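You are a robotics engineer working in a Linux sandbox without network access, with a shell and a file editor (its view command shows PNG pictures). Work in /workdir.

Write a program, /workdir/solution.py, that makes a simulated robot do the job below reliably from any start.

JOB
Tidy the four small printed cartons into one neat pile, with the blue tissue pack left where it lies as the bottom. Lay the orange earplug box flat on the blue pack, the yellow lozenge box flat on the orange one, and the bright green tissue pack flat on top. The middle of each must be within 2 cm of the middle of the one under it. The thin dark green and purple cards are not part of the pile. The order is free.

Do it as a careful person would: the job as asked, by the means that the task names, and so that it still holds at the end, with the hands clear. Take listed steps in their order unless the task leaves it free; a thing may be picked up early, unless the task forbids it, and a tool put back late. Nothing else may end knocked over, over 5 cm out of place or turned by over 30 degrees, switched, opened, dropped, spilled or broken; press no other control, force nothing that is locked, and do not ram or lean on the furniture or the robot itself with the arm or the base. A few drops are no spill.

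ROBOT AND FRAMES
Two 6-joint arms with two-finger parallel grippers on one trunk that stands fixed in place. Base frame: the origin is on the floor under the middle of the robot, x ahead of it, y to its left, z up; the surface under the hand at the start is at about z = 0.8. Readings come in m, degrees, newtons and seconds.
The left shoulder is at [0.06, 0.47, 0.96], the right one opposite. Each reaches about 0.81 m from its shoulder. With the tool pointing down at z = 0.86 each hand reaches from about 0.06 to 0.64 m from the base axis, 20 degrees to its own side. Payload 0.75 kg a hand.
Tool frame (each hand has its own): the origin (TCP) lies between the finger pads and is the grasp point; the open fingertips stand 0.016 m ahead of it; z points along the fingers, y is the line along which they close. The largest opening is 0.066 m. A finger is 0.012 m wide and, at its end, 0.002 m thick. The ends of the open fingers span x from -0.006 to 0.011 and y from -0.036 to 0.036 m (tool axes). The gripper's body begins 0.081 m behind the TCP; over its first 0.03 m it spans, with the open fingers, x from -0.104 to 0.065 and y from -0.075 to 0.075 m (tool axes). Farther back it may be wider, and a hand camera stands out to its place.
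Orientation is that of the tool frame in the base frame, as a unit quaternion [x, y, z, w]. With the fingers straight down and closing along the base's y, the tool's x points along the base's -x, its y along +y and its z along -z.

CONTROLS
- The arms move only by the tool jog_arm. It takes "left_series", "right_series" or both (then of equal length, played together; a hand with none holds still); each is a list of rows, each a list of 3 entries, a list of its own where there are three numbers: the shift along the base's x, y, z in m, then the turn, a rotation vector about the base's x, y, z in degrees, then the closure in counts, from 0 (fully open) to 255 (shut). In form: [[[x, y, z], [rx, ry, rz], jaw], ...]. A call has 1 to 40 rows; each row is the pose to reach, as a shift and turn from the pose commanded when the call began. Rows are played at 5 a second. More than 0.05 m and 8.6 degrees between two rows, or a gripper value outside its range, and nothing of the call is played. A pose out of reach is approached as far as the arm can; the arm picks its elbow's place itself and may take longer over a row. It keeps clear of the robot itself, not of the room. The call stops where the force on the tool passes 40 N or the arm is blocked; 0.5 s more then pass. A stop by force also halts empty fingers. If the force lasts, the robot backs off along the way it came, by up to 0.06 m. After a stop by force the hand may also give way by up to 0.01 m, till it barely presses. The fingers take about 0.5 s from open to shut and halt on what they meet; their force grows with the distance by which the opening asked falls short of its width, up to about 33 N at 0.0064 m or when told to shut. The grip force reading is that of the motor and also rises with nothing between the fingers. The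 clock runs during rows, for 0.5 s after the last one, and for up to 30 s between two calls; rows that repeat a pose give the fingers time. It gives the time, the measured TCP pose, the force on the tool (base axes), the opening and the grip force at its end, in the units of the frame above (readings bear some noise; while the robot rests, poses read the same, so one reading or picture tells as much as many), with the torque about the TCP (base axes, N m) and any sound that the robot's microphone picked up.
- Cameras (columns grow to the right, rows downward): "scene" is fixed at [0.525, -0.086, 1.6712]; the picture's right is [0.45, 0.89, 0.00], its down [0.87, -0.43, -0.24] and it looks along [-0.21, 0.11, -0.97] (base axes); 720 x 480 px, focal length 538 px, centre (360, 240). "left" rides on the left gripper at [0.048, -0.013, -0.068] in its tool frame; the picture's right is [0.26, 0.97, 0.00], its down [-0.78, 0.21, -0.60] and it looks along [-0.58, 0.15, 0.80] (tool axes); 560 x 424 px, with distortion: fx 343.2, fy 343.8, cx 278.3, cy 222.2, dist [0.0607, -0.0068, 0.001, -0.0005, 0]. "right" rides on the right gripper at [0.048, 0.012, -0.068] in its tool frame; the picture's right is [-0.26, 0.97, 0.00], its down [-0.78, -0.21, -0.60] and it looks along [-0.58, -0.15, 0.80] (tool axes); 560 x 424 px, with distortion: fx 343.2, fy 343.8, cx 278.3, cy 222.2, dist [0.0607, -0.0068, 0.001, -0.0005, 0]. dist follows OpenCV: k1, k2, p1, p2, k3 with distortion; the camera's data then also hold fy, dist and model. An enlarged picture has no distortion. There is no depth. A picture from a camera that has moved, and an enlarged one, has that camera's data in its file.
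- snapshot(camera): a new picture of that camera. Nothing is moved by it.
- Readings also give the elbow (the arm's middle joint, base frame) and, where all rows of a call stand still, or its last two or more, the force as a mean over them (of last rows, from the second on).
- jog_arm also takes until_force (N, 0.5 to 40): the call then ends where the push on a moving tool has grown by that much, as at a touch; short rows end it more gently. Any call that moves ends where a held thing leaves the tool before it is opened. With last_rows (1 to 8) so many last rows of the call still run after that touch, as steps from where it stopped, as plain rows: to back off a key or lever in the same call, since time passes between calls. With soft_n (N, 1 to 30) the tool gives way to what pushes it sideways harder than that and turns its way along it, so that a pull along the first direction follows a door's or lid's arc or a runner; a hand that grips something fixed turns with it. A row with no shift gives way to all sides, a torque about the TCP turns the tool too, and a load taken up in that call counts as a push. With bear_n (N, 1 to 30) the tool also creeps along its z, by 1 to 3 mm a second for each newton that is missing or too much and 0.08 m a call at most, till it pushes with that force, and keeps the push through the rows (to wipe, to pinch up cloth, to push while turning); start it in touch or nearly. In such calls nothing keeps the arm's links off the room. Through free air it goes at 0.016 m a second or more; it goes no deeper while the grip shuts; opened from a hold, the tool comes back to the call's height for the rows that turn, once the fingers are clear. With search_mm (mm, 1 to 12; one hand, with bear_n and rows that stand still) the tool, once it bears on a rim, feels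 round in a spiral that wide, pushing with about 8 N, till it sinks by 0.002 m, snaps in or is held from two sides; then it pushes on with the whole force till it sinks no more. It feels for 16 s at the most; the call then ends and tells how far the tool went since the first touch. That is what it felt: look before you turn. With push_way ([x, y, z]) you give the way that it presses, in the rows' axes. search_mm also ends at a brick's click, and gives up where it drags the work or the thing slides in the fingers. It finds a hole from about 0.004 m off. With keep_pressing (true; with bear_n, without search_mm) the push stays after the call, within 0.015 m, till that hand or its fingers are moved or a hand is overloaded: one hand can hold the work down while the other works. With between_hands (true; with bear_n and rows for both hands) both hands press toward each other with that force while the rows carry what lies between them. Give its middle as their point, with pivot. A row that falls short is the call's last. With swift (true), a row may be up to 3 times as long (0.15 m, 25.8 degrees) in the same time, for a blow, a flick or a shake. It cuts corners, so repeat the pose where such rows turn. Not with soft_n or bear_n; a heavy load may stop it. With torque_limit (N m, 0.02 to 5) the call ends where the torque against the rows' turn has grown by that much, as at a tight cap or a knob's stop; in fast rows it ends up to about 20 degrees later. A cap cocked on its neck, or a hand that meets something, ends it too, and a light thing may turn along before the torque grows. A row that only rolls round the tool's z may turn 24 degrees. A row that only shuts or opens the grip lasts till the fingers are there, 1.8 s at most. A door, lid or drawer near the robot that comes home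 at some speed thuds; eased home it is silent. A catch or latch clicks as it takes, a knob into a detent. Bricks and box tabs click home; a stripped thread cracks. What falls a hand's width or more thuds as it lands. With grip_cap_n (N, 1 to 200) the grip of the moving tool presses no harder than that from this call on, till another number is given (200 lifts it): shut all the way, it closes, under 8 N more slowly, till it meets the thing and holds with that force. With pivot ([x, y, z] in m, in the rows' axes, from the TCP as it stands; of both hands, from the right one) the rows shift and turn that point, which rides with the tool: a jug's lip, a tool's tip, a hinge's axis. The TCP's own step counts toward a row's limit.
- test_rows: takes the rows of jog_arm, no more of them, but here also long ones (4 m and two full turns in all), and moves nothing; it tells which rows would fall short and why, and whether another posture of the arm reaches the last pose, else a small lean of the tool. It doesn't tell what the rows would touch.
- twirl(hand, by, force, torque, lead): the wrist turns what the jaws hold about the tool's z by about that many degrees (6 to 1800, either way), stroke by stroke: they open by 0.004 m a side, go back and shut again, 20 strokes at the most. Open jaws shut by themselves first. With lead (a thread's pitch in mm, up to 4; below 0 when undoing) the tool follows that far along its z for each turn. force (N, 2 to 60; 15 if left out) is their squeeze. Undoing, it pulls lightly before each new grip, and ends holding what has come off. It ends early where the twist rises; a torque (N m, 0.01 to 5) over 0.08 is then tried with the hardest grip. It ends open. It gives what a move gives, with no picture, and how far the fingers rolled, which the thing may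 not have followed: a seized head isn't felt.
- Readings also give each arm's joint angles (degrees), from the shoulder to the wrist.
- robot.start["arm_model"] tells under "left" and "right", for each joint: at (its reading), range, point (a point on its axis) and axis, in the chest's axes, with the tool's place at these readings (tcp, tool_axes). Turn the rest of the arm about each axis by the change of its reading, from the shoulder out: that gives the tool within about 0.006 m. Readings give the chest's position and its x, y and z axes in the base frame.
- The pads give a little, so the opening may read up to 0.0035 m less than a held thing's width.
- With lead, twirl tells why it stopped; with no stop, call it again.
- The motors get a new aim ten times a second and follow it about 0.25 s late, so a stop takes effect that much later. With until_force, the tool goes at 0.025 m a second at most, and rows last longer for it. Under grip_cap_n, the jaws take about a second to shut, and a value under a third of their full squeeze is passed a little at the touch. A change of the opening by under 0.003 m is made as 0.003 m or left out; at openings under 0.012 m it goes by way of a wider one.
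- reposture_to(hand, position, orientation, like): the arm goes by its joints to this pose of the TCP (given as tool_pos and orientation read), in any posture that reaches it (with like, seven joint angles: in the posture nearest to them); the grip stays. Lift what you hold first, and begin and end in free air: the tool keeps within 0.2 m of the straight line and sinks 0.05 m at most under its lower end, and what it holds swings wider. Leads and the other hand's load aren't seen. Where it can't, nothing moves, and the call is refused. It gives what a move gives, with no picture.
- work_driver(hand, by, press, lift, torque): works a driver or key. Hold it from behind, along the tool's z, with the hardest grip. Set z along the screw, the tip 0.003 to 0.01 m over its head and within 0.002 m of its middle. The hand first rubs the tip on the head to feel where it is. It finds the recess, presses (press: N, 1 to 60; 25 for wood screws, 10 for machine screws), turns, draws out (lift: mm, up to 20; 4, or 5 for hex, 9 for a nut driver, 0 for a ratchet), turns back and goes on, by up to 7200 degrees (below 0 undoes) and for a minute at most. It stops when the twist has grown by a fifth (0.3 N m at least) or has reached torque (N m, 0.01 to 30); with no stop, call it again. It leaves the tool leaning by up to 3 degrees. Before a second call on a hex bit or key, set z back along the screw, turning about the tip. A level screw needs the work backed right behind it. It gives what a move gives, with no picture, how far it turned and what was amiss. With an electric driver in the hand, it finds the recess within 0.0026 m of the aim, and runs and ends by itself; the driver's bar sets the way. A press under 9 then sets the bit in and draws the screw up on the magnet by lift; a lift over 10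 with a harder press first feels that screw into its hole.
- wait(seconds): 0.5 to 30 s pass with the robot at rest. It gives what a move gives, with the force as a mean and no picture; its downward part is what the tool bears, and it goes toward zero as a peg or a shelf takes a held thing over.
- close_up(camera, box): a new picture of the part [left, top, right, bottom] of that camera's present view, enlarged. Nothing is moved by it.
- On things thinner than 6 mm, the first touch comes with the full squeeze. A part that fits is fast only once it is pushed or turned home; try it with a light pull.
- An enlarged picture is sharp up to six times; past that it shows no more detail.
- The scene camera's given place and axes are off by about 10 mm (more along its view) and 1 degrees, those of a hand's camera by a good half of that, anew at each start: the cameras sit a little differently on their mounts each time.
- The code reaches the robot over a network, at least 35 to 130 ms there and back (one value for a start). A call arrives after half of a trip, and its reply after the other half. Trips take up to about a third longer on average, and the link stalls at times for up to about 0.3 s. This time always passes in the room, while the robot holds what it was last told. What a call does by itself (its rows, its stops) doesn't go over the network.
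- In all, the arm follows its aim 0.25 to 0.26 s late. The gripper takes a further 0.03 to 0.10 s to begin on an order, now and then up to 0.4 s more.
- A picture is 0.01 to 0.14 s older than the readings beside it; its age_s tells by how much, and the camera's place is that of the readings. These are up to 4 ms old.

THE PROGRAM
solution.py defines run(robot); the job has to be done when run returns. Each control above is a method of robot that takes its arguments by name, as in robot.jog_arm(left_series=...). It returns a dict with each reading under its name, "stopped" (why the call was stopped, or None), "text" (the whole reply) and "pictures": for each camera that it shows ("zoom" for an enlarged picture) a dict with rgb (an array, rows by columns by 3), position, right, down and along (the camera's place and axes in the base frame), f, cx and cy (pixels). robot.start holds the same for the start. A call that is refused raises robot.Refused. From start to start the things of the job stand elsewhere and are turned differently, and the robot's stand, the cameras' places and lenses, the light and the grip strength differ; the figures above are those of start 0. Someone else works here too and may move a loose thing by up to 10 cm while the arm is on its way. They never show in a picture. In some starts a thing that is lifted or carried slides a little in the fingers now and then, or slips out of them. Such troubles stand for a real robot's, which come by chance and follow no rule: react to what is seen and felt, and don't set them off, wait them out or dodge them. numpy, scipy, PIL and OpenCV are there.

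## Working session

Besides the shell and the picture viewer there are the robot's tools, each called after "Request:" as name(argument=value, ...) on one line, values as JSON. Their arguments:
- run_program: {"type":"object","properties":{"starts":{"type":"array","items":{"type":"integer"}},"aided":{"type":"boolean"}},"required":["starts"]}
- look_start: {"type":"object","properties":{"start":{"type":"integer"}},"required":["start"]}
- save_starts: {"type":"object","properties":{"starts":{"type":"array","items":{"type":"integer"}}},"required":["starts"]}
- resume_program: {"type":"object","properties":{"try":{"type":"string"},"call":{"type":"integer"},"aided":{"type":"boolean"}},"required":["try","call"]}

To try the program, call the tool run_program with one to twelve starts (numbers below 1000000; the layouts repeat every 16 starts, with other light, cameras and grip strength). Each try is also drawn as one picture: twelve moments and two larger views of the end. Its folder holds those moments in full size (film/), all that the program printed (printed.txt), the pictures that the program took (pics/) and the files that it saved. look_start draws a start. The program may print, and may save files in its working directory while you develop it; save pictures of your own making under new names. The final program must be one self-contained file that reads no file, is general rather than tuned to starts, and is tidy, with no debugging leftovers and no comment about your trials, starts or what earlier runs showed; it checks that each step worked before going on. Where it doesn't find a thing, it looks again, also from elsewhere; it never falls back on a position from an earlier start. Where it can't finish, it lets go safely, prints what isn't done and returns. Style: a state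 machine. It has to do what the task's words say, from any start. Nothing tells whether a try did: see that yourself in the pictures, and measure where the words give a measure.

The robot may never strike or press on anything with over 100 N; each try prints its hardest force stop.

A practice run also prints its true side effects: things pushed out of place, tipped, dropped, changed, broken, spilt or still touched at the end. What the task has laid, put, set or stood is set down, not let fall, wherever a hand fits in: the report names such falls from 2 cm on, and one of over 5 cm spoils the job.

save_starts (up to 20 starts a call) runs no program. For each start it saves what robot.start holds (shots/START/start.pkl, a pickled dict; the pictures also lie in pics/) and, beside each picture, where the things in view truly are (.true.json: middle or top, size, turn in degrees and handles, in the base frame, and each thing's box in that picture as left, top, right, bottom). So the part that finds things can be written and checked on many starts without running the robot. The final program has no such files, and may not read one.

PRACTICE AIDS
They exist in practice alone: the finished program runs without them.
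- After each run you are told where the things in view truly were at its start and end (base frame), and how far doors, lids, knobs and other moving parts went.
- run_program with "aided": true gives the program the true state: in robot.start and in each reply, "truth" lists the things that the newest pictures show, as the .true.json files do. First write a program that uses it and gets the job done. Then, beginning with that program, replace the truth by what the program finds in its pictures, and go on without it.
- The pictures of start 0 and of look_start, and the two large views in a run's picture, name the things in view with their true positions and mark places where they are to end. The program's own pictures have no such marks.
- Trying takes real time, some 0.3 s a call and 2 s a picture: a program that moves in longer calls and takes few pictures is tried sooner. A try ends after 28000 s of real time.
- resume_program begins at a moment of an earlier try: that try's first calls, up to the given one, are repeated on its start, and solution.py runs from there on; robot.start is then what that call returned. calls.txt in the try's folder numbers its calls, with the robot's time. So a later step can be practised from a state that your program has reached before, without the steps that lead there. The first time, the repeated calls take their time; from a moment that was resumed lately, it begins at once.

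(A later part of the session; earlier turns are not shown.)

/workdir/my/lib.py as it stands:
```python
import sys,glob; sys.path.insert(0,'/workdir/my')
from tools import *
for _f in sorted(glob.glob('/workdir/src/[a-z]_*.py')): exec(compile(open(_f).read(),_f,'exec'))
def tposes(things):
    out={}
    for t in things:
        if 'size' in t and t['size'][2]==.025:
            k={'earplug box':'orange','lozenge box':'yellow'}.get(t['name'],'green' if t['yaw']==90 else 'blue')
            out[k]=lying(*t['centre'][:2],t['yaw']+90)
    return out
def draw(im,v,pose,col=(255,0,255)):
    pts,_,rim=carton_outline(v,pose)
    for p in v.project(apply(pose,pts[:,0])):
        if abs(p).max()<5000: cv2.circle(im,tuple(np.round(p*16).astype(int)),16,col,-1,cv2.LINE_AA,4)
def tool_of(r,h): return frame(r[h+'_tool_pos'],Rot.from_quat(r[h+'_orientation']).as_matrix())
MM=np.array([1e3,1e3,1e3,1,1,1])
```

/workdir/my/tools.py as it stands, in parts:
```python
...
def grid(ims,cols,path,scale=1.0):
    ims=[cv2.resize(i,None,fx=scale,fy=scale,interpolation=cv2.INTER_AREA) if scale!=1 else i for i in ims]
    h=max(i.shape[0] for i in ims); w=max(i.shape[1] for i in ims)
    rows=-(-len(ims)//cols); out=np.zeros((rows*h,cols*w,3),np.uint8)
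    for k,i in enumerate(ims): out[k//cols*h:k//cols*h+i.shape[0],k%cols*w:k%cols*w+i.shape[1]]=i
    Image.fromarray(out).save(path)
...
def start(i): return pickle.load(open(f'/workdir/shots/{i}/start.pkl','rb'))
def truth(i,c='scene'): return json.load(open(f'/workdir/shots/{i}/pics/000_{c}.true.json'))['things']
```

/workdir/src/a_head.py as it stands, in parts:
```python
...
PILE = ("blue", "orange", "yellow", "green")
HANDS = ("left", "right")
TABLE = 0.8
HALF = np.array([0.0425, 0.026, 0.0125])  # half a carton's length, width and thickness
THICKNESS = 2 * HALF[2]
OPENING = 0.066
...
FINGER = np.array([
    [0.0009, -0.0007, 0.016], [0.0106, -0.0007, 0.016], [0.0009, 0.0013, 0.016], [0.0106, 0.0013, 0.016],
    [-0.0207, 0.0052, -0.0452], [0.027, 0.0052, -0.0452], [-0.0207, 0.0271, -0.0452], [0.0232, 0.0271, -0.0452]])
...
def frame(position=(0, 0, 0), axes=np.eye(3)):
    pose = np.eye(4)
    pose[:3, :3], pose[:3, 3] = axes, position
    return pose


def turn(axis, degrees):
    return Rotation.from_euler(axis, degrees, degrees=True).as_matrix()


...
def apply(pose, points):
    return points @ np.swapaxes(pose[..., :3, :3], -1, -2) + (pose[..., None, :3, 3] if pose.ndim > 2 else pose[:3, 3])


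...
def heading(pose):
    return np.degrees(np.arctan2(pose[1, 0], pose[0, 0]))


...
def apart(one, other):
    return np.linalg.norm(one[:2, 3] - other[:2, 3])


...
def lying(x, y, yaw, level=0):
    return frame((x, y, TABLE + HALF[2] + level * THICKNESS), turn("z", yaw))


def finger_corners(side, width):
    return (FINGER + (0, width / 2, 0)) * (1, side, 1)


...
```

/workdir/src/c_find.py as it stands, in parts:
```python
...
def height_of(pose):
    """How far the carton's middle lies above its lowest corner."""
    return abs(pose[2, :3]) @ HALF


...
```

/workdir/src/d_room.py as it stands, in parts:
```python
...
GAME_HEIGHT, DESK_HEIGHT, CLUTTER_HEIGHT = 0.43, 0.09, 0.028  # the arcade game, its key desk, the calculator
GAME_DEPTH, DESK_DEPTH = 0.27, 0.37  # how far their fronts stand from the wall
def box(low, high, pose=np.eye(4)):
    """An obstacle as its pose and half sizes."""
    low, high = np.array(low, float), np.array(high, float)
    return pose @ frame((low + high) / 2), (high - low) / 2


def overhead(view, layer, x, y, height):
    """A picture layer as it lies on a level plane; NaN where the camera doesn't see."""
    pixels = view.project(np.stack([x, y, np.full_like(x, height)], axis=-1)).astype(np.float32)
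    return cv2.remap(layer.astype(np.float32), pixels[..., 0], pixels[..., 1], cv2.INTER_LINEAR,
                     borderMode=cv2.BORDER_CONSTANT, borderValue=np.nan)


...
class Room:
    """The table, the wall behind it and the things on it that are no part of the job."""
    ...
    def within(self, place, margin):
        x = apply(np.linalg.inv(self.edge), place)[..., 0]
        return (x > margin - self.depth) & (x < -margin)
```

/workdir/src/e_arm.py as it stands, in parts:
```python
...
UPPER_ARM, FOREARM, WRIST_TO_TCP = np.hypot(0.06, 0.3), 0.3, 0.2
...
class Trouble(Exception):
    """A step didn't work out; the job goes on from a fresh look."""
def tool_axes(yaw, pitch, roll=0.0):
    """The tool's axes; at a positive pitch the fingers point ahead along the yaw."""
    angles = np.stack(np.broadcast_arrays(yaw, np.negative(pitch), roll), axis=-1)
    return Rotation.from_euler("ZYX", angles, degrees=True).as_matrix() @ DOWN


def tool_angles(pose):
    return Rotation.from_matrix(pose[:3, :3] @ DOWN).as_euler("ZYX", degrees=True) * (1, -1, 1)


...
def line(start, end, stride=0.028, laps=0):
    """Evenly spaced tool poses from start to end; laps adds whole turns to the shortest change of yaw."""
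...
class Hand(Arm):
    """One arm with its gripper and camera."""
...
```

Request:
run_program(starts=[15,5,9], aided=true)

```text
start 15: the program ran to its end; ended at 12 s after 5 calls; force stops 0; side effects: none; picture: runs/007_start15/film.png
truly, at the start (base frame, m): earplug box middle [0.544, -0.233, 0.812], turned 90.0 degrees; tissue pack middle [0.597, -0.067, 0.812], turned -122.0 degrees; lozenge box middle [0.38, 0.149, 0.812], turned 90.0 degrees; tissue pack middle [0.374, -0.156, 0.812], turned 90.0 degrees; arcade game left button middle [0.335, -0.356, 0.882], slid to -0.0 (shut 0.0, open 0.003); arcade game right button middle [0.332, -0.401, 0.882], slid to -0.0 (shut 0.0, open 0.003); arcade game middle [0.419, -0.462, 1.013], turned -94.0 degrees; calculator plus key middle [0.291, 0.279, 0.824], slid to -0.0 (shut 0.0, open 0.002); calculator minus key middle [0.323, 0.279, 0.824], slid to -0.0 (shut 0.0, open 0.002); arcade game start button middle [0.328, -0.476, 0.882], slid to -0.0 (shut 0.0, open 0.003); calculator times key middle [0.355, 0.279, 0.824], slid to -0.0 (shut 0.0, open 0.002); calculator divide key middle [0.387, 0.279, 0.824], slid to -0.0 (shut 0.0, open 0.002); calculator equals key middle [0.291, 0.313, 0.824], slid to -0.0 (shut 0.0, open 0.002); calculator three key middle [0.323, 0.313, 0.824], slid to -0.0 (shut 0.0, open 0.002); calculator six key middle [0.355, 0.313, 0.824], slid to -0.0 (shut 0.0, open 0.002); calculator nine key middle [0.387, 0.313, 0.824], slid to -0.0 (shut 0.0, open 0.002)
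truly, at the end (base frame, m): earplug box middle [0.544, -0.233, 0.812], turned 90.0 degrees; tissue pack middle [0.597, -0.067, 0.812], turned -122.0 degrees; lozenge box middle [0.38, 0.149, 0.812], turned 90.0 degrees; tissue pack middle [0.374, -0.156, 0.812], turned 90.0 degrees; calculator plus key middle [0.291, 0.279, 0.824], slid to -0.0 (shut 0.0, open 0.002); calculator equals key middle [0.291, 0.313, 0.824], slid to -0.0 (shut 0.0, open 0.002); calculator zero key middle [0.291, 0.347, 0.824], slid to -0.0 (shut 0.0, open 0.002); calculator clear key middle [0.291, 0.381, 0.824], slid to -0.0 (shut 0.0, open 0.002); calculator minus key middle [0.323, 0.279, 0.824], slid to -0.0 (shut 0.0, open 0.002); calculator three key middle [0.323, 0.313, 0.824], slid to -0.0 (shut 0.0, open 0.002); calculator two key middle [0.323, 0.347, 0.824], slid to -0.0 (shut 0.0, open 0.002); arcade game left button middle [0.335, -0.356, 0.882], slid to -0.0 (shut 0.0, open 0.003); calculator one key middle [0.323, 0.381, 0.824], slid to -0.0 (shut 0.0, open 0.002); arcade game right button middle [0.332, -0.401, 0.882], slid to -0.0 (shut 0.0, open 0.003); calculator times key middle [0.355, 0.279, 0.824], slid to -0.0 (shut 0.0, open 0.002); calculator six key middle [0.355, 0.313, 0.824], slid to -0.0 (shut 0.0, open 0.002)
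truly, parts that move: arcade game left button slides from 0 (shut) to 3 (open) mm: -0 at the start, -0 to -0 on the way, -0 at the end; arcade game right button slides from 0 (shut) to 3 (open) mm: -0 at the start, -0 to -0 on the way, -0 at the end; calculator plus key slides from 0 (shut) to 2 (open) mm: -0 at the start, -0 to -0 on the way, -0 at the end; calculator minus key slides from 0 (shut) to 2 (open) mm: -0 at the start, -0 to -0 on the way, -0 at the end; arcade game start button slides from 0 (shut) to 3 (open) mm: -0 at the start, -0 to -0 on the way, -0 at the end; calculator times key slides from 0 (shut) to 2 (open) mm: -0 at the start, -0 to -0 on the way, -0 at the end; calculator divide key slides from 0 (shut) to 2 (open) mm: -0 at the start, -0 to -0 on the way, -0 at the end; calculator equals key slides from 0 (shut) to 2 (open) mm: -0 at the start, -0 to -0 on the way, -0 at the end
left [ 3. -1. -9. -1. -1. -0.]
right [ 3.  3.  0.  1. -1.  0.]

start 5: the program ran to its end; ended at 12 s after 5 calls; force stops 0; side effects: none; picture: runs/007_start5/film.png
truly, at the start (base frame, m): earplug box middle [0.522, -0.207, 0.812], turned 90.0 degrees; tissue pack middle [0.485, 0.058, 0.812], turned 8.0 degrees; lozenge box middle [0.62, 0.118, 0.812], turned 90.0 degrees; tissue pack middle [0.386, -0.112, 0.812], turned 90.0 degrees; arcade game left button middle [0.385, -0.318, 0.882], slid to -0.0 (shut 0.0, open 0.003); arcade game right button middle [0.385, -0.363, 0.882], slid to -0.0 (shut 0.0, open 0.003); calculator plus key middle [0.341, 0.329, 0.824], slid to -0.0 (shut 0.0, open 0.002); calculator minus key middle [0.373, 0.329, 0.824], slid to -0.0 (shut 0.0, open 0.002); calculator times key middle [0.405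, 0.329, 0.824], slid to -0.0 (shut 0.0, open 0.002); arcade game middle [0.474, -0.419, 1.013], turned -90.0 degrees; calculator divide key middle [0.437, 0.329, 0.824], slid to -0.0 (shut 0.0, open 0.002); calculator equals key middle [0.341, 0.363, 0.824], slid to -0.0 (shut 0.0, open 0.002); calculator three key middle [0.373, 0.363, 0.824], slid to -0.0 (shut 0.0, open 0.002); arcade game start button middle [0.384, -0.438, 0.882], slid to -0.0 (shut 0.0, open 0.003); calculator six key middle [0.405, 0.363, 0.824], slid to -0.0 (shut 0.0, open 0.002); calculator nine key middle [0.437, 0.363, 0.824], slid to -0.0 (shut 0.0, open 0.002)
truly, at the end (base frame, m): earplug box middle [0.522, -0.207, 0.812], turned 90.0 degrees; tissue pack middle [0.485, 0.058, 0.812], turned 8.0 degrees; lozenge box middle [0.62, 0.118, 0.812], turned 90.0 degrees; tissue pack middle [0.386, -0.112, 0.812], turned 90.0 degrees; calculator plus key middle [0.341, 0.329, 0.824], slid to -0.0 (shut 0.0, open 0.002); calculator equals key middle [0.341, 0.363, 0.824], slid to -0.0 (shut 0.0, open 0.002); calculator zero key middle [0.341, 0.397, 0.824], slid to -0.0 (shut 0.0, open 0.002); calculator minus key middle [0.373, 0.329, 0.824], slid to -0.0 (shut 0.0, open 0.002); calculator clear key middle [0.341, 0.431, 0.824], slid to -0.0 (shut 0.0, open 0.002); calculator three key middle [0.373, 0.363, 0.824], slid to -0.0 (shut 0.0, open 0.002); arcade game left button middle [0.385, -0.318, 0.882], slid to -0.0 (shut 0.0, open 0.003); calculator two key middle [0.373, 0.397, 0.824], slid to -0.0 (shut 0.0, open 0.002); calculator one key middle [0.373, 0.431, 0.824], slid to -0.0 (shut 0.0, open 0.002); calculator times key middle [0.405, 0.329, 0.824], slid to -0.0 (shut 0.0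, open 0.002); calculator six key middle [0.405, 0.363, 0.824], slid to -0.0 (shut 0.0, open 0.002); calculator five key middle [0.405, 0.397, 0.824], slid to -0.0 (shut 0.0, open 0.002)
truly, parts that move: arcade game left button slides from 0 (shut) to 3 (open) mm: -0 at the start, -0 to -0 on the way, -0 at the end; arcade game right button slides from 0 (shut) to 3 (open) mm: -0 at the start, -0 to -0 on the way, -0 at the end; calculator plus key slides from 0 (shut) to 2 (open) mm: -0 at the start, -0 to -0 on the way, -0 at the end; calculator minus key slides from 0 (shut) to 2 (open) mm: -0 at the start, -0 to -0 on the way, -0 at the end; calculator times key slides from 0 (shut) to 2 (open) mm: -0 at the start, -0 to -0 on the way, -0 at the end; calculator divide key slides from 0 (shut) to 2 (open) mm: -0 at the start, -0 to -0 on the way, -0 at the end; calculator equals key slides from 0 (shut) to 2 (open) mm: -0 at the start, -0 to -0 on the way, -0 at the end; calculator three key slides from 0 (shut) to 2 (open) mm: -0 at the start, -0 to -0 on the way, -0 at the end
left [ 2.  0. -5. -1. -1. -0.]
right [ 3.  2. -4.  1. -1.  0.]

start 9: the program ran to its end; ended at 12 s after 5 calls; force stops 0; side effects: none; picture: runs/007_start9/film.png
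truly, at the start (base frame, m): earplug box middle [0.429, -0.111, 0.812], turned 90.0 degrees; tissue pack middle [0.481, 0.059, 0.812], turned 30.0 degrees; lozenge box middle [0.48, 0.205, 0.812], turned 90.0 degrees; tissue pack middle [0.292, 0.007, 0.812], turned 90.0 degrees; calculator divide key middle [0.387, 0.279, 0.824], slid to -0.0 (shut 0.0, open 0.002); calculator times key middle [0.355, 0.279, 0.824], slid to -0.0 (shut 0.0, open 0.002); calculator minus key middle [0.323, 0.279, 0.824], slid to -0.0 (shut 0.0, open 0.002); calculator plus key middle [0.291, 0.279, 0.824], slid to -0.0 (shut 0.0, open 0.002); calculator nine key middle [0.387, 0.313, 0.824], slid to -0.0 (shut 0.0, open 0.002); calculator six key middle [0.355, 0.313, 0.824], slid to -0.0 (shut 0.0, open 0.002); calculator three key middle [0.323, 0.313, 0.824], slid to -0.0 (shut 0.0, open 0.002); calculator equals key middle [0.291, 0.313, 0.824], slid to -0.0 (shut 0.0, open 0.002); calculator middle [0.37, 0.33, 0.811], turned -90.0 degrees; calculator eight key middle [0.387, 0.347, 0.824], slid to -0.0 (shut 0.0, open 0.002); calculator five key middle [0.355, 0.347, 0.824], slid to -0.0 (shut 0.0, open 0.002); calculator two key middle [0.323, 0.347, 0.824], slid to -0.0 (shut 0.0, open 0.002)
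truly, at the end (base frame, m): earplug box middle [0.429, -0.111, 0.812], turned 90.0 degrees; tissue pack middle [0.481, 0.059, 0.812], turned 30.0 degrees; lozenge box middle [0.48, 0.205, 0.812], turned 90.0 degrees; tissue pack middle [0.292, 0.007, 0.812], turned 90.0 degrees; calculator plus key middle [0.291, 0.279, 0.824], slid to -0.0 (shut 0.0, open 0.002); calculator equals key middle [0.291, 0.313, 0.824], slid to -0.0 (shut 0.0, open 0.002); calculator zero key middle [0.291, 0.347, 0.824], slid to -0.0 (shut 0.0, open 0.002); calculator clear key middle [0.291, 0.381, 0.824], slid to -0.0 (shut 0.0, open 0.002); calculator minus key middle [0.323, 0.279, 0.824], slid to -0.0 (shut 0.0, open 0.002); arcade game left button middle [0.335, -0.37, 0.882], slid to -0.0 (shut 0.0, open 0.003); calculator three key middle [0.323, 0.313, 0.824], slid to -0.0 (shut 0.0, open 0.002); calculator two key middle [0.323, 0.347, 0.824], slid to -0.0 (shut 0.0, open 0.002); arcade game right button middle [0.335, -0.415, 0.882], slid to -0.0 (shut 0.0, open 0.003); calculator one key middle [0.323, 0.381, 0.824], slid to -0.0 (shut 0.0, open 0.002); calculator times key middle [0.355, 0.279, 0.824], slid to -0.0 (shut 0.0, open 0.002); calculator six key middle [0.355, 0.313, 0.824], slid to -0.0 (shut 0.0, open 0.002)
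truly, parts that move: calculator divide key slides from 0 (shut) to 2 (open) mm: -0 at the start, -0 to -0 on the way, -0 at the end; calculator times key slides from 0 (shut) to 2 (open) mm: -0 at the start, -0 to -0 on the way, -0 at the end; calculator minus key slides from 0 (shut) to 2 (open) mm: -0 at the start, -0 to -0 on the way, -0 at the end; calculator plus key slides from 0 (shut) to 2 (open) mm: -0 at the start, -0 to -0 on the way, -0 at the end; calculator nine key slides from 0 (shut) to 2 (open) mm: -0 at the start, -0 to -0 on the way, -0 at the end; calculator six key slides from 0 (shut) to 2 (open) mm: -0 at the start, -0 to -0 on the way, -0 at the end; calculator three key slides from 0 (shut) to 2 (open) mm: -0 at the start, -0 to -0 on the way, -0 at the end; calculator equals key slides from 0 (shut) to 2 (open) mm: -0 at the start, -0 to -0 on the way, -0 at the end
left [ 2.  0. -6. -1. -1. -0.]
right [ 1.  2. -7.  1. -2.  0.]
```

```bash
cd /workdir/my; ls ../runs/007_start15 ../runs/007_start15/pics; python - <<'E'
from tools import *
ims=[pickle.load(open(f'/workdir/runs/007_start{i}/park.pkl','rb'))['pictures']['scene']['rgb'] for i in (15,5,9)]
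ims.append(start(15)['pictures']['scene']['rgb'])
grid(ims,2,'a.png',0.8)
E
```

```text
../runs/007_start15:
calls.txt
film
film.png
park.pkl
pics
printed.txt
solution.py

../runs/007_start15/pics:
000_left.json
000_left.png
000_right.json
000_right.png
000_scene.json
000_scene.png
007_scene.json
007_scene.png
```

View /workdir/my/a.png

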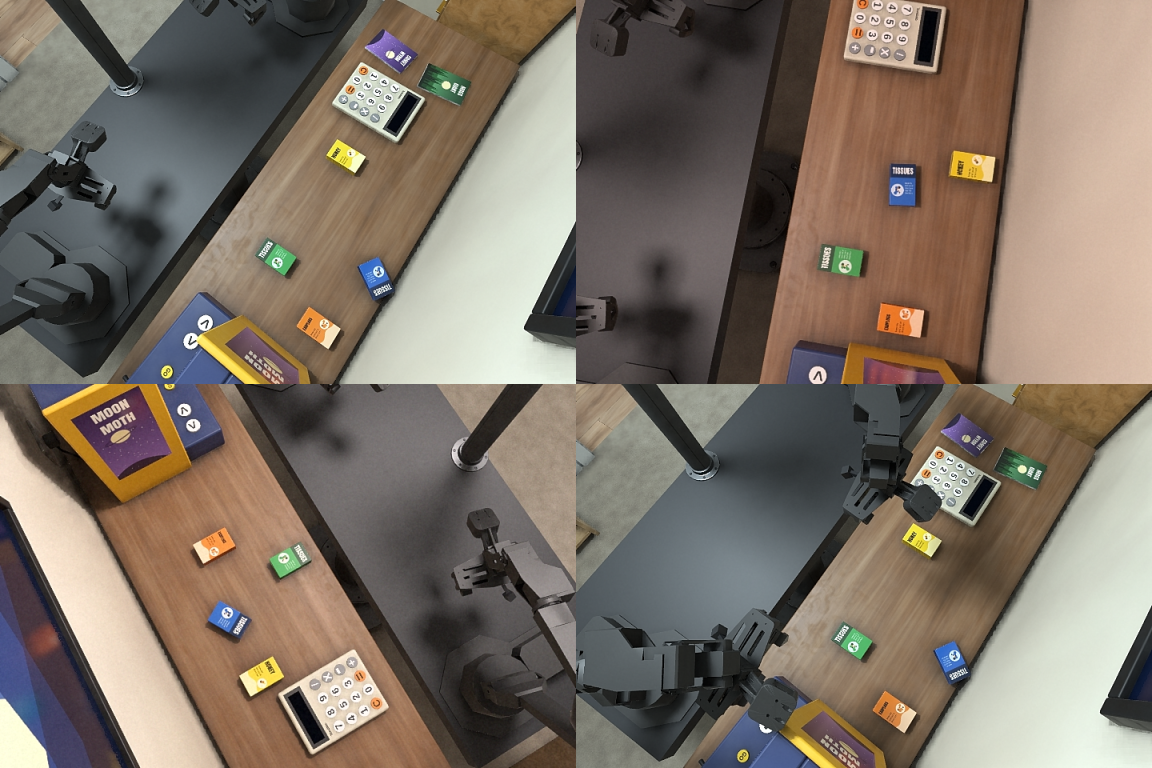

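```bash
cd /workdir; cat > src/f_plan.py <<'E'

# ---------------------------------------------------------------- planning

PAD = np.array([0.005, 0.0, 0.008])  # the middle of the finger pads in the tool frame
TIP_HEIGHT = 0.0055  # how far the fingertips stay above a carton's underside
BACK_OFF, LIFT = 0.05, 0.02  # the straight ways to and from a carton: along the fingers, and upward
HOPELESS = 60.0  # a cost at which a pose is not worth trying


def gripper_balls():
    """Balls (x, y, z, radius in the tool frame) that wrap the open fingers and the gripper's body."""
    balls = [(*point, 0.0) for side in (-1, 1) for share in (0, 0.15, 0.3, 0.5, 0.75, 1)
             for point in np.average(finger_corners(side, OPENING).reshape(2, 4, 3), 0, (1 - share, share))]
    for side in (-1, 1):
        balls += [(0.034, side * 0.048, -0.055, 0.01), (0.054, side * 0.0135, -0.076, 0.016)]
        balls += [(side * (0.032 - 0.17 * abs(y)), y, z, 0.006) for y in np.linspace(-0.072, 0.072, 7) for z in (-0.084, -0.102)]
        balls += [(x, side * 0.018, z, 0.006) for x in (-0.108, -0.085, -0.062) for z in (-0.098, -0.132)]
    return np.array(balls + [(0, 0, z, 0.042) for z in (-0.13, -0.165, -0.2)])


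def holds():
    """The ways to hold a carton across its width, as the tool's poses in the carton's frame, and their costs."""
    poses, costs = [], []
    for pitch, along in itertools.product(range(-30, 56, 5), (0, -0.01, 0.01, -0.02, 0.02)):
        axes = tool_axes(0, pitch)
        height = TIP_HEIGHT - HALF[2] - (FINGER[:4] @ axes[2]).min()
        poses.append(frame((along - axes[0] @ PAD, 0, height), axes))
        costs.append(((pitch - 12) / 45) ** 2 + (along / 0.016) ** 2)
    return np.array(poses), np.array(costs)


def leeways(rolls=(0,), skews=(0,), sideways=(0,)):
    """Small departures from a carton's pose, either way round, and their costs."""
    poses, costs = [], []
    for half_turn, roll, skew, aside in itertools.product((0, 180), rolls, skews, sideways):
        axes = turn("z", half_turn + skew) @ turn("x", roll)
        poses.append(frame((0, aside, height_of(frame(axes=axes)) - HALF[2]), axes))
        costs.append((roll / 7) ** 2 + 1.6 * (abs(skew) / 10) ** 0.9 + (aside / 0.005) ** 2)
    return np.array(poses), np.array(costs)


BALLS = gripper_balls()
HOLDS, HOLD_COSTS = holds()
EXACT = leeways()
PICKING = leeways((0, -5, 5, -10, 10), (0, -8, 8), (0, -0.003, 0.003))
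LAYING = leeways((0, -5, 5, -10, 10, -15, 15), (0, -6, 6, -12, 12, -20, 20, -30, 30, -45, 45, -65, 65, 90))


def shortfall(margin, wanted, least):
    """A cost that is 0 at the wanted margin, 1 at the least one, and soars beyond that."""
    share = np.maximum((wanted - margin) / (wanted - least), 0)
    return share ** 2 + 200 * np.maximum(share - 1, 0) ** 2


def gaps(points, obstacles):
    """The distance from each point to the nearest obstacle, negative within one."""
    least = np.full(points.shape[:-1], np.inf)
    for pose, half in obstacles:
        x, y, z = (abs(points @ axis - axis @ pose[:3, 3]) - size for axis, size in zip(pose[:3, :3].T, half))
        outside = np.sqrt(np.maximum(x, 0) ** 2 + np.maximum(y, 0) ** 2 + np.maximum(z, 0) ** 2)
        least = np.minimum(least, outside + np.minimum(np.maximum(np.maximum(x, y), z), 0))
    return least


def backed_off(poses, distance=BACK_OFF):
    return poses @ frame((0, 0, -distance))


def raised(poses, height):
    return frame((0, 0, height)) @ poses


@dataclass
class Move:
    name: str  # the carton that is moved
    onto: str  # the carton that it goes on, or None for the table
    target: np.ndarray  # the pose that it is to have
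    hand: Hand
    hold: np.ndarray  # the tool's pose in the carton's frame
    picking: np.ndarray  # the leeway taken at either end
    laying: np.ndarray
    cost: float


class Planner:
    """Chooses grips and routes that keep the arms within their reach and clear of things."""

    def __init__(self, room, cartons):
        self.room, self.cartons = room, cartons

    def things(self, without=None):
        return self.room.low + [(pose, HALF) for name, pose in self.cartons.items() if name != without]

    def cost(self, hand, poses, things, clear=(0.008, -0.002), balls=BALLS):
        """How awkward each tool pose is; clear gives the wanted and the least distance from the things."""
        joints = hand.joints(poses)
        cost = (shortfall(UPPER_ARM + FOREARM - np.linalg.norm(hand.wrists(poses) - hand.shoulder, axis=1), 0.035, 0.011)
                + shortfall(175 - abs(joints[:, [3, 5]]).max(1), 25, 9) + shortfall(126 - joints[:, 4], 18, 7)
                + shortfall(joints[:, 4], 32, 16) + shortfall(81 - joints[:, 1], 10, 3) + shortfall(160 - joints[:, 2], 15, 3))
        good = cost < HOPELESS
        points, wrists, elbows = apply(poses[good], balls[:, :3]), hand.wrists(poses[good]), hand.elbows(joints[good])
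        forearm = wrists[:, None] + np.linspace(0, 1, 7)[:, None] * (elbows - wrists)[:, None]
        tall = np.minimum((gaps(points, self.room.tall) - balls[:, 3]).min(1), gaps(forearm, self.room.tall).min(1) - 0.04)
        floor = (points[..., 2] - balls[:, 3]).min(1) - TABLE
        cost[good] += (2 * shortfall(tall, 0.03, 0.008) + shortfall(floor, min(clear[0], 0.004), 0.0005)
                       + shortfall((gaps(points, things) - balls[:, 3]).min(1), *clear))
        return cost

    def berths(self, hand, carton, leeway, things):
        """For each hold, the least cost of working at a carton with this pose, and the leeway that gives it."""
        poses = (carton @ leeway[0][None] @ HOLDS[:, None]).reshape(-1, 4, 4)
        cost = self.cost(hand, poses, things)
        good = cost < HOPELESS
        for way in (backed_off(poses[good]), raised(poses[good], LIFT)) if good.any() else ():
            cost[good] = np.maximum(cost[good], self.cost(hand, way, things))
        cost = cost.reshape(len(HOLDS), -1) + leeway[1]
        return cost.min(1), leeway[0][cost.argmin(1)]

    def _best(self, name, onto, target, picks, lays):
        options = []
        for hand in picks:
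            costs = picks[hand][0] + lays[hand][0] + HOLD_COSTS
            k = costs.argmin()
            options.append(Move(name, onto, target, hand, HOLDS[k], picks[hand][1][k], lays[hand][1][k], costs[k]))
        return min(options, key=lambda move: move.cost)

    def free_spots(self, name):
        """Poses on the open table where the carton could be put down."""
        for x, y in itertools.product(np.arange(0.28, 0.56, 0.055), np.arange(-0.18, 0.19, 0.06)):
            place = np.array([[x, y, TABLE + HALF[2]]])
            if self.room.within(place[0], 0.07) and gaps(place, self.things(name) + self.room.tall)[0] > 0.065:
                yield from (lying(x, y, yaw) for yaw in (0, 45, -45))

    def move(self, hands, name, onto):
        """The next move toward having a carton lie on another one; onto None only clears it away."""
        things = self.things(name)
        picks = {hand: self.berths(hand, self.cartons[name], PICKING, things) for hand in hands}
        options = []
        if onto:
            target = raised(self.cartons[onto], THICKNESS)
            lays = {hand: self.berths(hand, target, LAYING, things) for hand in hands}
            options.append(self._best(name, onto, target, picks, lays))
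            if options[0].cost < REGRIP_COST + 1:
                return options[0]
        for spot in self.free_spots(name):
            stops = {hand: self.berths(hand, spot, EXACT, things) for hand in hands}
            options.append(self._best(name, None, spot, picks, stops))
            options[-1].cost += apart(spot, self.cartons[name])
            if onto:
                options[-1].cost += REGRIP_COST + self._best(name, onto, target, stops, lays).cost
        return min(options, key=lambda move: move.cost, default=None)

    def route(self, hand, goal, carried=None, in_hand=None):
        """The least awkward of many ways to the goal, as its corners and the laps of yaw on the way to each."""
        balls, things = BALLS, self.things(carried) + [PLATFORM]
        if carried:
            points = apply(in_hand, np.array(list(itertools.product((-1, -0.5, 0, 0.5, 1), (-1, 0, 1), (-1,)))) * HALF)
            balls = np.r_[BALLS, np.c_[points, np.zeros(len(points))]]
        start, options = hand.pose, []
        for rise, laps in itertools.product((0.0, 0.025, 0.06, 0.12), (0, -1, 1)):
            if abs((tool_angles(goal)[0] - tool_angles(start)[0] + 180) % 360 - 180 + 360 * laps) > 330:
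                continue
            height = max(start[2, 3], goal[2, 3]) + rise
            out, into = (raised(pose, height - pose[2, 3]) for pose in (start, goal))
            ways = [[(out, 0), (into, laps)], [(raised(start, rise), 0), (raised(goal, rise), laps)]]
            for x, y in itertools.product((0.27, 0.36, 0.45), (-0.12, 0.0, 0.12)):
                hub = (x, y, height)
                ways.append([(out, 0), (frame(hub, start[:3, :3]), 0), (frame(hub, goal[:3, :3]), laps), (into, 0)])
                ways.append([(out, 0), (frame(hub, goal[:3, :3]), laps), (into, 0)])
            options += [way + [(goal, 0)] for way in ways]
        paths = [through(start, way) for way in options]
        costs = self.cost(hand, np.concatenate(paths), things, (0.018, 0.003), balls)
        costs = np.split(costs, np.cumsum([len(path) for path in paths])[:-1])
        best = np.argmin([cost.sum() + 0.1 * len(cost) for cost in costs])
        if costs[best].max() > HOPELESS + max(costs[best][0], costs[best][-1]):
            raise Trouble(f"there is no clear way for the {hand.name} arm")
        return options[best]


def through(start, way, stride=0.028):
    """The tool's poses along a route."""
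    legs = []
    for corner, laps in way:
        if laps or abs(corner - start).max() > 1e-6 or not legs:
            legs.append(line(start, corner, stride, laps))
        start = corner
    return np.concatenate(legs)
E
sed -i 's/^HOPELESS = 60.0.*/HOPELESS = 60.0  # a cost at which a pose is not worth trying\nREGRIP_COST = 3.5  # the cost of putting a carton down on the way, to take it anew/' src/f_plan.py
python - <<'E'
import re
p='/workdir/src/d_room.py'; s=open(p).read()
s=s.replace('''def overhead(view''','''PLATFORM = box((-0.4, -1, 0), (0.2, 1, TABLE + 0.04))  # the plate that carries the arms


def overhead(view''')
open(p,'w').write(s)
E
cat > my/t_plan.py <<'E'
from lib import *
import time,sys
class FakeRobot:
    def __init__(s,i): s.start=start(i)
OFFS={}
def offs(i):
    if i%16 not in OFFS:
        for j in range(i%16,56,16):
            for t in truth(j):
                if t['name']=='calculator plus key': OFFS[i%16]=np.array(t['centre'][:2])-(0.291,0.279)
                if t['name']=='calculator nine key': OFFS[i%16]=np.array(t['centre'][:2])-(0.387,0.313)
                if t['name']=='arcade game left button' and i%16 not in OFFS: OFFS[i%16]=np.round((np.array(t['centre'][:2])-(0.335,-0.37))/.05)*.05
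    return OFFS[i%16]
def true_room(i):
    dx,dy=offs(i); r=Room.__new__(Room); r.edge=frame((.64+dx,0,TABLE)); r.depth=.42; side=-.325+dy
    r.tall=[box((0.007,-2,-1),(1,2,2),r.edge),box((-GAME_DEPTH,side-.3,0),(0,side,GAME_HEIGHT),r.edge),box((-DESK_DEPTH,side-.3,0),(0,side,DESK_HEIGHT),r.edge)]
    r.low=[box((.27+dx,.255+dy,.8),(.47+dx,.405+dy,.828))]
    return r
def show(m):
    a=tool_angles(m.hold); 
    def lw(p): e=Rot.from_matrix(p[:3,:3]).as_euler('ZYX',degrees=True); return f"y{e[0]:.0f} r{e[2]:.0f} s{p[1,3]*1e3:.0f}"
    return f"{m.name[0]}>{m.onto[0] if m.onto else np.round([*m.target[:2,3],heading(m.target)],2)} {m.hand.name[0]} p{a[1]:.0f} al{(m.hold@[*PAD,1])[0]*1e3:.0f} [{lw(m.picking)}] [{lw(m.laying)}] c{m.cost:.1f}"
if __name__=='__main__':
  for i in range(16):
    hands=[Hand(FakeRobot(i),n) for n in HANDS]; C=tposes(truth(i)); P=Planner(true_room(i),C); out=[]; t=time.time()
    for below,name in zip(PILE,PILE[1:]):
        for _ in range(3):
            m=P.move(hands,name,below); out.append(show(m)); h=m.hand; h.pose=h.park
            pick=C[name]@m.picking@m.hold; lay=m.target@m.laying@m.hold
            try:
                w1=P.route(h,backed_off(pick)); h.pose=raised(pick,LIFT); w2=P.route(h,raised(lay,LIFT),name,np.linalg.inv(m.hold))
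                out[-1]+=f" n{len(through(h.park,w1))},{len(through(h.pose,w2))}"
            except Trouble as e: out[-1]+=' NOROUTE'
            C[name]=lying(*m.target[:2,3],heading(m.target@m.laying),round((m.target[2,3]-.8125)/.025))
            if m.onto: break
    print(i,offs(i).round(2),'%.0fs'%(time.time()-t),' | '.join(out),flush=True)
E
cd my; nproc; timeout 560 python t_plan.py
```

```text
2
0 [0.05 0.  ] 3s o>b r p35 al-0 [y180 r0 s0] [y0 r0 s0] c0.3 n23,7 | y>o l p35 al-0 [y180 r0 s0] [y0 r0 s0] c0.3 n20,6 | g>y r p35 al-0 [y180 r0 s0] [y0 r0 s0] c0.3 n20,8
1 [0.05 0.  ] 3s o>b r p50 al-10 [y180 r0 s0] [y0 r0 s0] c1.3 n22,11 | y>o r p50 al-10 [y180 r5 s0] [y0 r0 s0] c2.4 n22,9 | g>y r p55 al0 [y180 r0 s0] [y0 r0 s0] c1.1 n22,13
2 [0. 0.] 3s o>b r p25 al0 [y180 r0 s0] [y0 r0 s0] c0.1 n19,16 | y>o l p35 al-0 [y0 r0 s0] [y180 r0 s0] c0.3 n15,17 | g>y r p30 al-0 [y180 r0 s0] [y180 r0 s0] c0.2 n20,18
3 [ 0.   -0.05] 4s o>b r p15 al0 [y180 r0 s0] [y180 r0 s0] c0.0 n19,19 | y>o l p15 al0 [y0 r0 s0] [y180 r0 s0] c0.0 n14,20 | g>y r p20 al0 [y0 r0 s0] [y180 r0 s0] c0.0 n15,16
4 [0.   0.05] 3s o>b l p25 al0 [y180 r0 s0] [y180 r-5 s0] c0.7 n19,12 | y>o l p25 al0 [y180 r0 s0] [y0 r-5 s0] c0.9 n19,10 | g>y l p30 al-0 [y180 r0 s0] [y0 r-5 s0] c1.2 n20,12
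5 [0.05 0.05] 3s o>b r p50 al0 [y172 r-5 s-3] [y0 r0 s0] c5.2 n28,34 | y>o l p35 al-0 [y180 r0 s0] [y180 r0 s0] c0.3 n24,16 | g>y r p50 al0 [y180 r0 s0] [y180 r0 s0] c1.3 n22,30
6 [0. 0.] 5s o>b r p15 al0 [y0 r0 s0] [y0 r0 s0] c0.0 n17,12 | y>o l p10 al0 [y180 r0 s0] [y180 r0 s0] c0.0 n19,13 | g>y r p20 al0 [y0 r0 s0] [y180 r0 s0] c0.0 n14,14
7 [0. 0.] 4s o>b r p35 al-0 [y180 r0 s0] [y180 r0 s0] c0.3 n21,10 | y>o l p35 al-0 [y180 r0 s0] [y0 r0 s0] c0.3 n22,8 | g>y r p40 al-0 [y180 r0 s0] [y0 r0 s0] c0.4 n20,7
8 [0.05 0.  ] 4s o>b r p25 al0 [y180 r0 s0] [y0 r0 s0] c0.1 n21,12 | y>o l p55 al0 [y180 r0 s0] [y-168 r0 s0] c3.2 n25,37 | g>y r p10 al0 [y0 r0 s0] [y180 r0 s0] c0.0 n15,21
9 [0. 0.] 4s o>b r p55 al0 [y180 r0 s0] [y-20 r0 s0] c4.2 n25,36 | y>o l p15 al0 [y0 r0 s0] [y180 r0 s0] c0.0 n19,19 | g>y l p15 al0 [y0 r0 s0] [y0 r0 s0] c0.0 n16,20
10 [0. 0.] 3s o>b r p35 al-0 [y180 r0 s0] [y180 r0 s0] c1.4 n20,26 | y>o l p25 al0 [y0 r0 s0] [y180 r0 s0] c0.1 n15,20 | g>y r p40 al-0 [y180 r0 s0] [y180 r0 s0] c1.0 n20,31
11 [0.   0.05] 4s o>b l p10 al0 [y180 r0 s0] [y0 r0 s0] c0.0 n19,29 | y>o l p10 al0 [y0 r0 s0] [y0 r0 s0] c0.0 n14,11 | g>y l p10 al0 [y0 r0 s0] [y180 r0 s0] c0.0 n14,36
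12 [0. 0.] 3s o>b r p40 al-10 [y180 r0 s0] [y180 r0 s0] c1.0 n22,12 | y>[0.44 0.   0.  ] l p35 al-0 [y180 r0 s0] [y0 r0 s0] c4.7 n22,11 | y>o r p45 al0 [y0 r0 s0] [y0 r0 s0] c0.7 n21,13 | g>y r p50 al0 [y180 r0 s0] [y0 r0 s0] c0.7 n22,19
13 [ 0.   -0.05] 3s o>b r p25 al0 [y180 r0 s0] [y180 r0 s0] c0.1 n19,16 | y>o r p35 al-0 [y180 r0 s0] [y0 r0 s0] c0.3 n20,17 | g>y r p30 al-0 [y180 r0 s0] [y0 r0 s0] c0.2 n20,18
14 [0.   0.05] 3s o>b r p45 al0 [y180 r0 s0] [y0 r0 s0] c0.6 n21,18 | y>o l p25 al0 [y0 r0 s0] [y180 r5 s0] c0.7 n15,13 | g>y r p45 al0 [y180 r0 s0] [y180 r0 s0] c0.7 n21,14
15 [0. 0.] 4s o>b r p50 al0 [y180 r-5 s0] [y20 r0 s0] c5.0 n29,13 | y>[0.39 0.06 0.  ] l p10 al0 [y0 r0 s0] [y0 r0 s0] c4.6 n16,32 | y>o r p55 al0 [y0 r0 s0] [y0 r0 s0] c1.0 n21,11 | g>y r p55 al0 [y180 r0 s0] [y0 r0 s0] c1.1 n22,12
```

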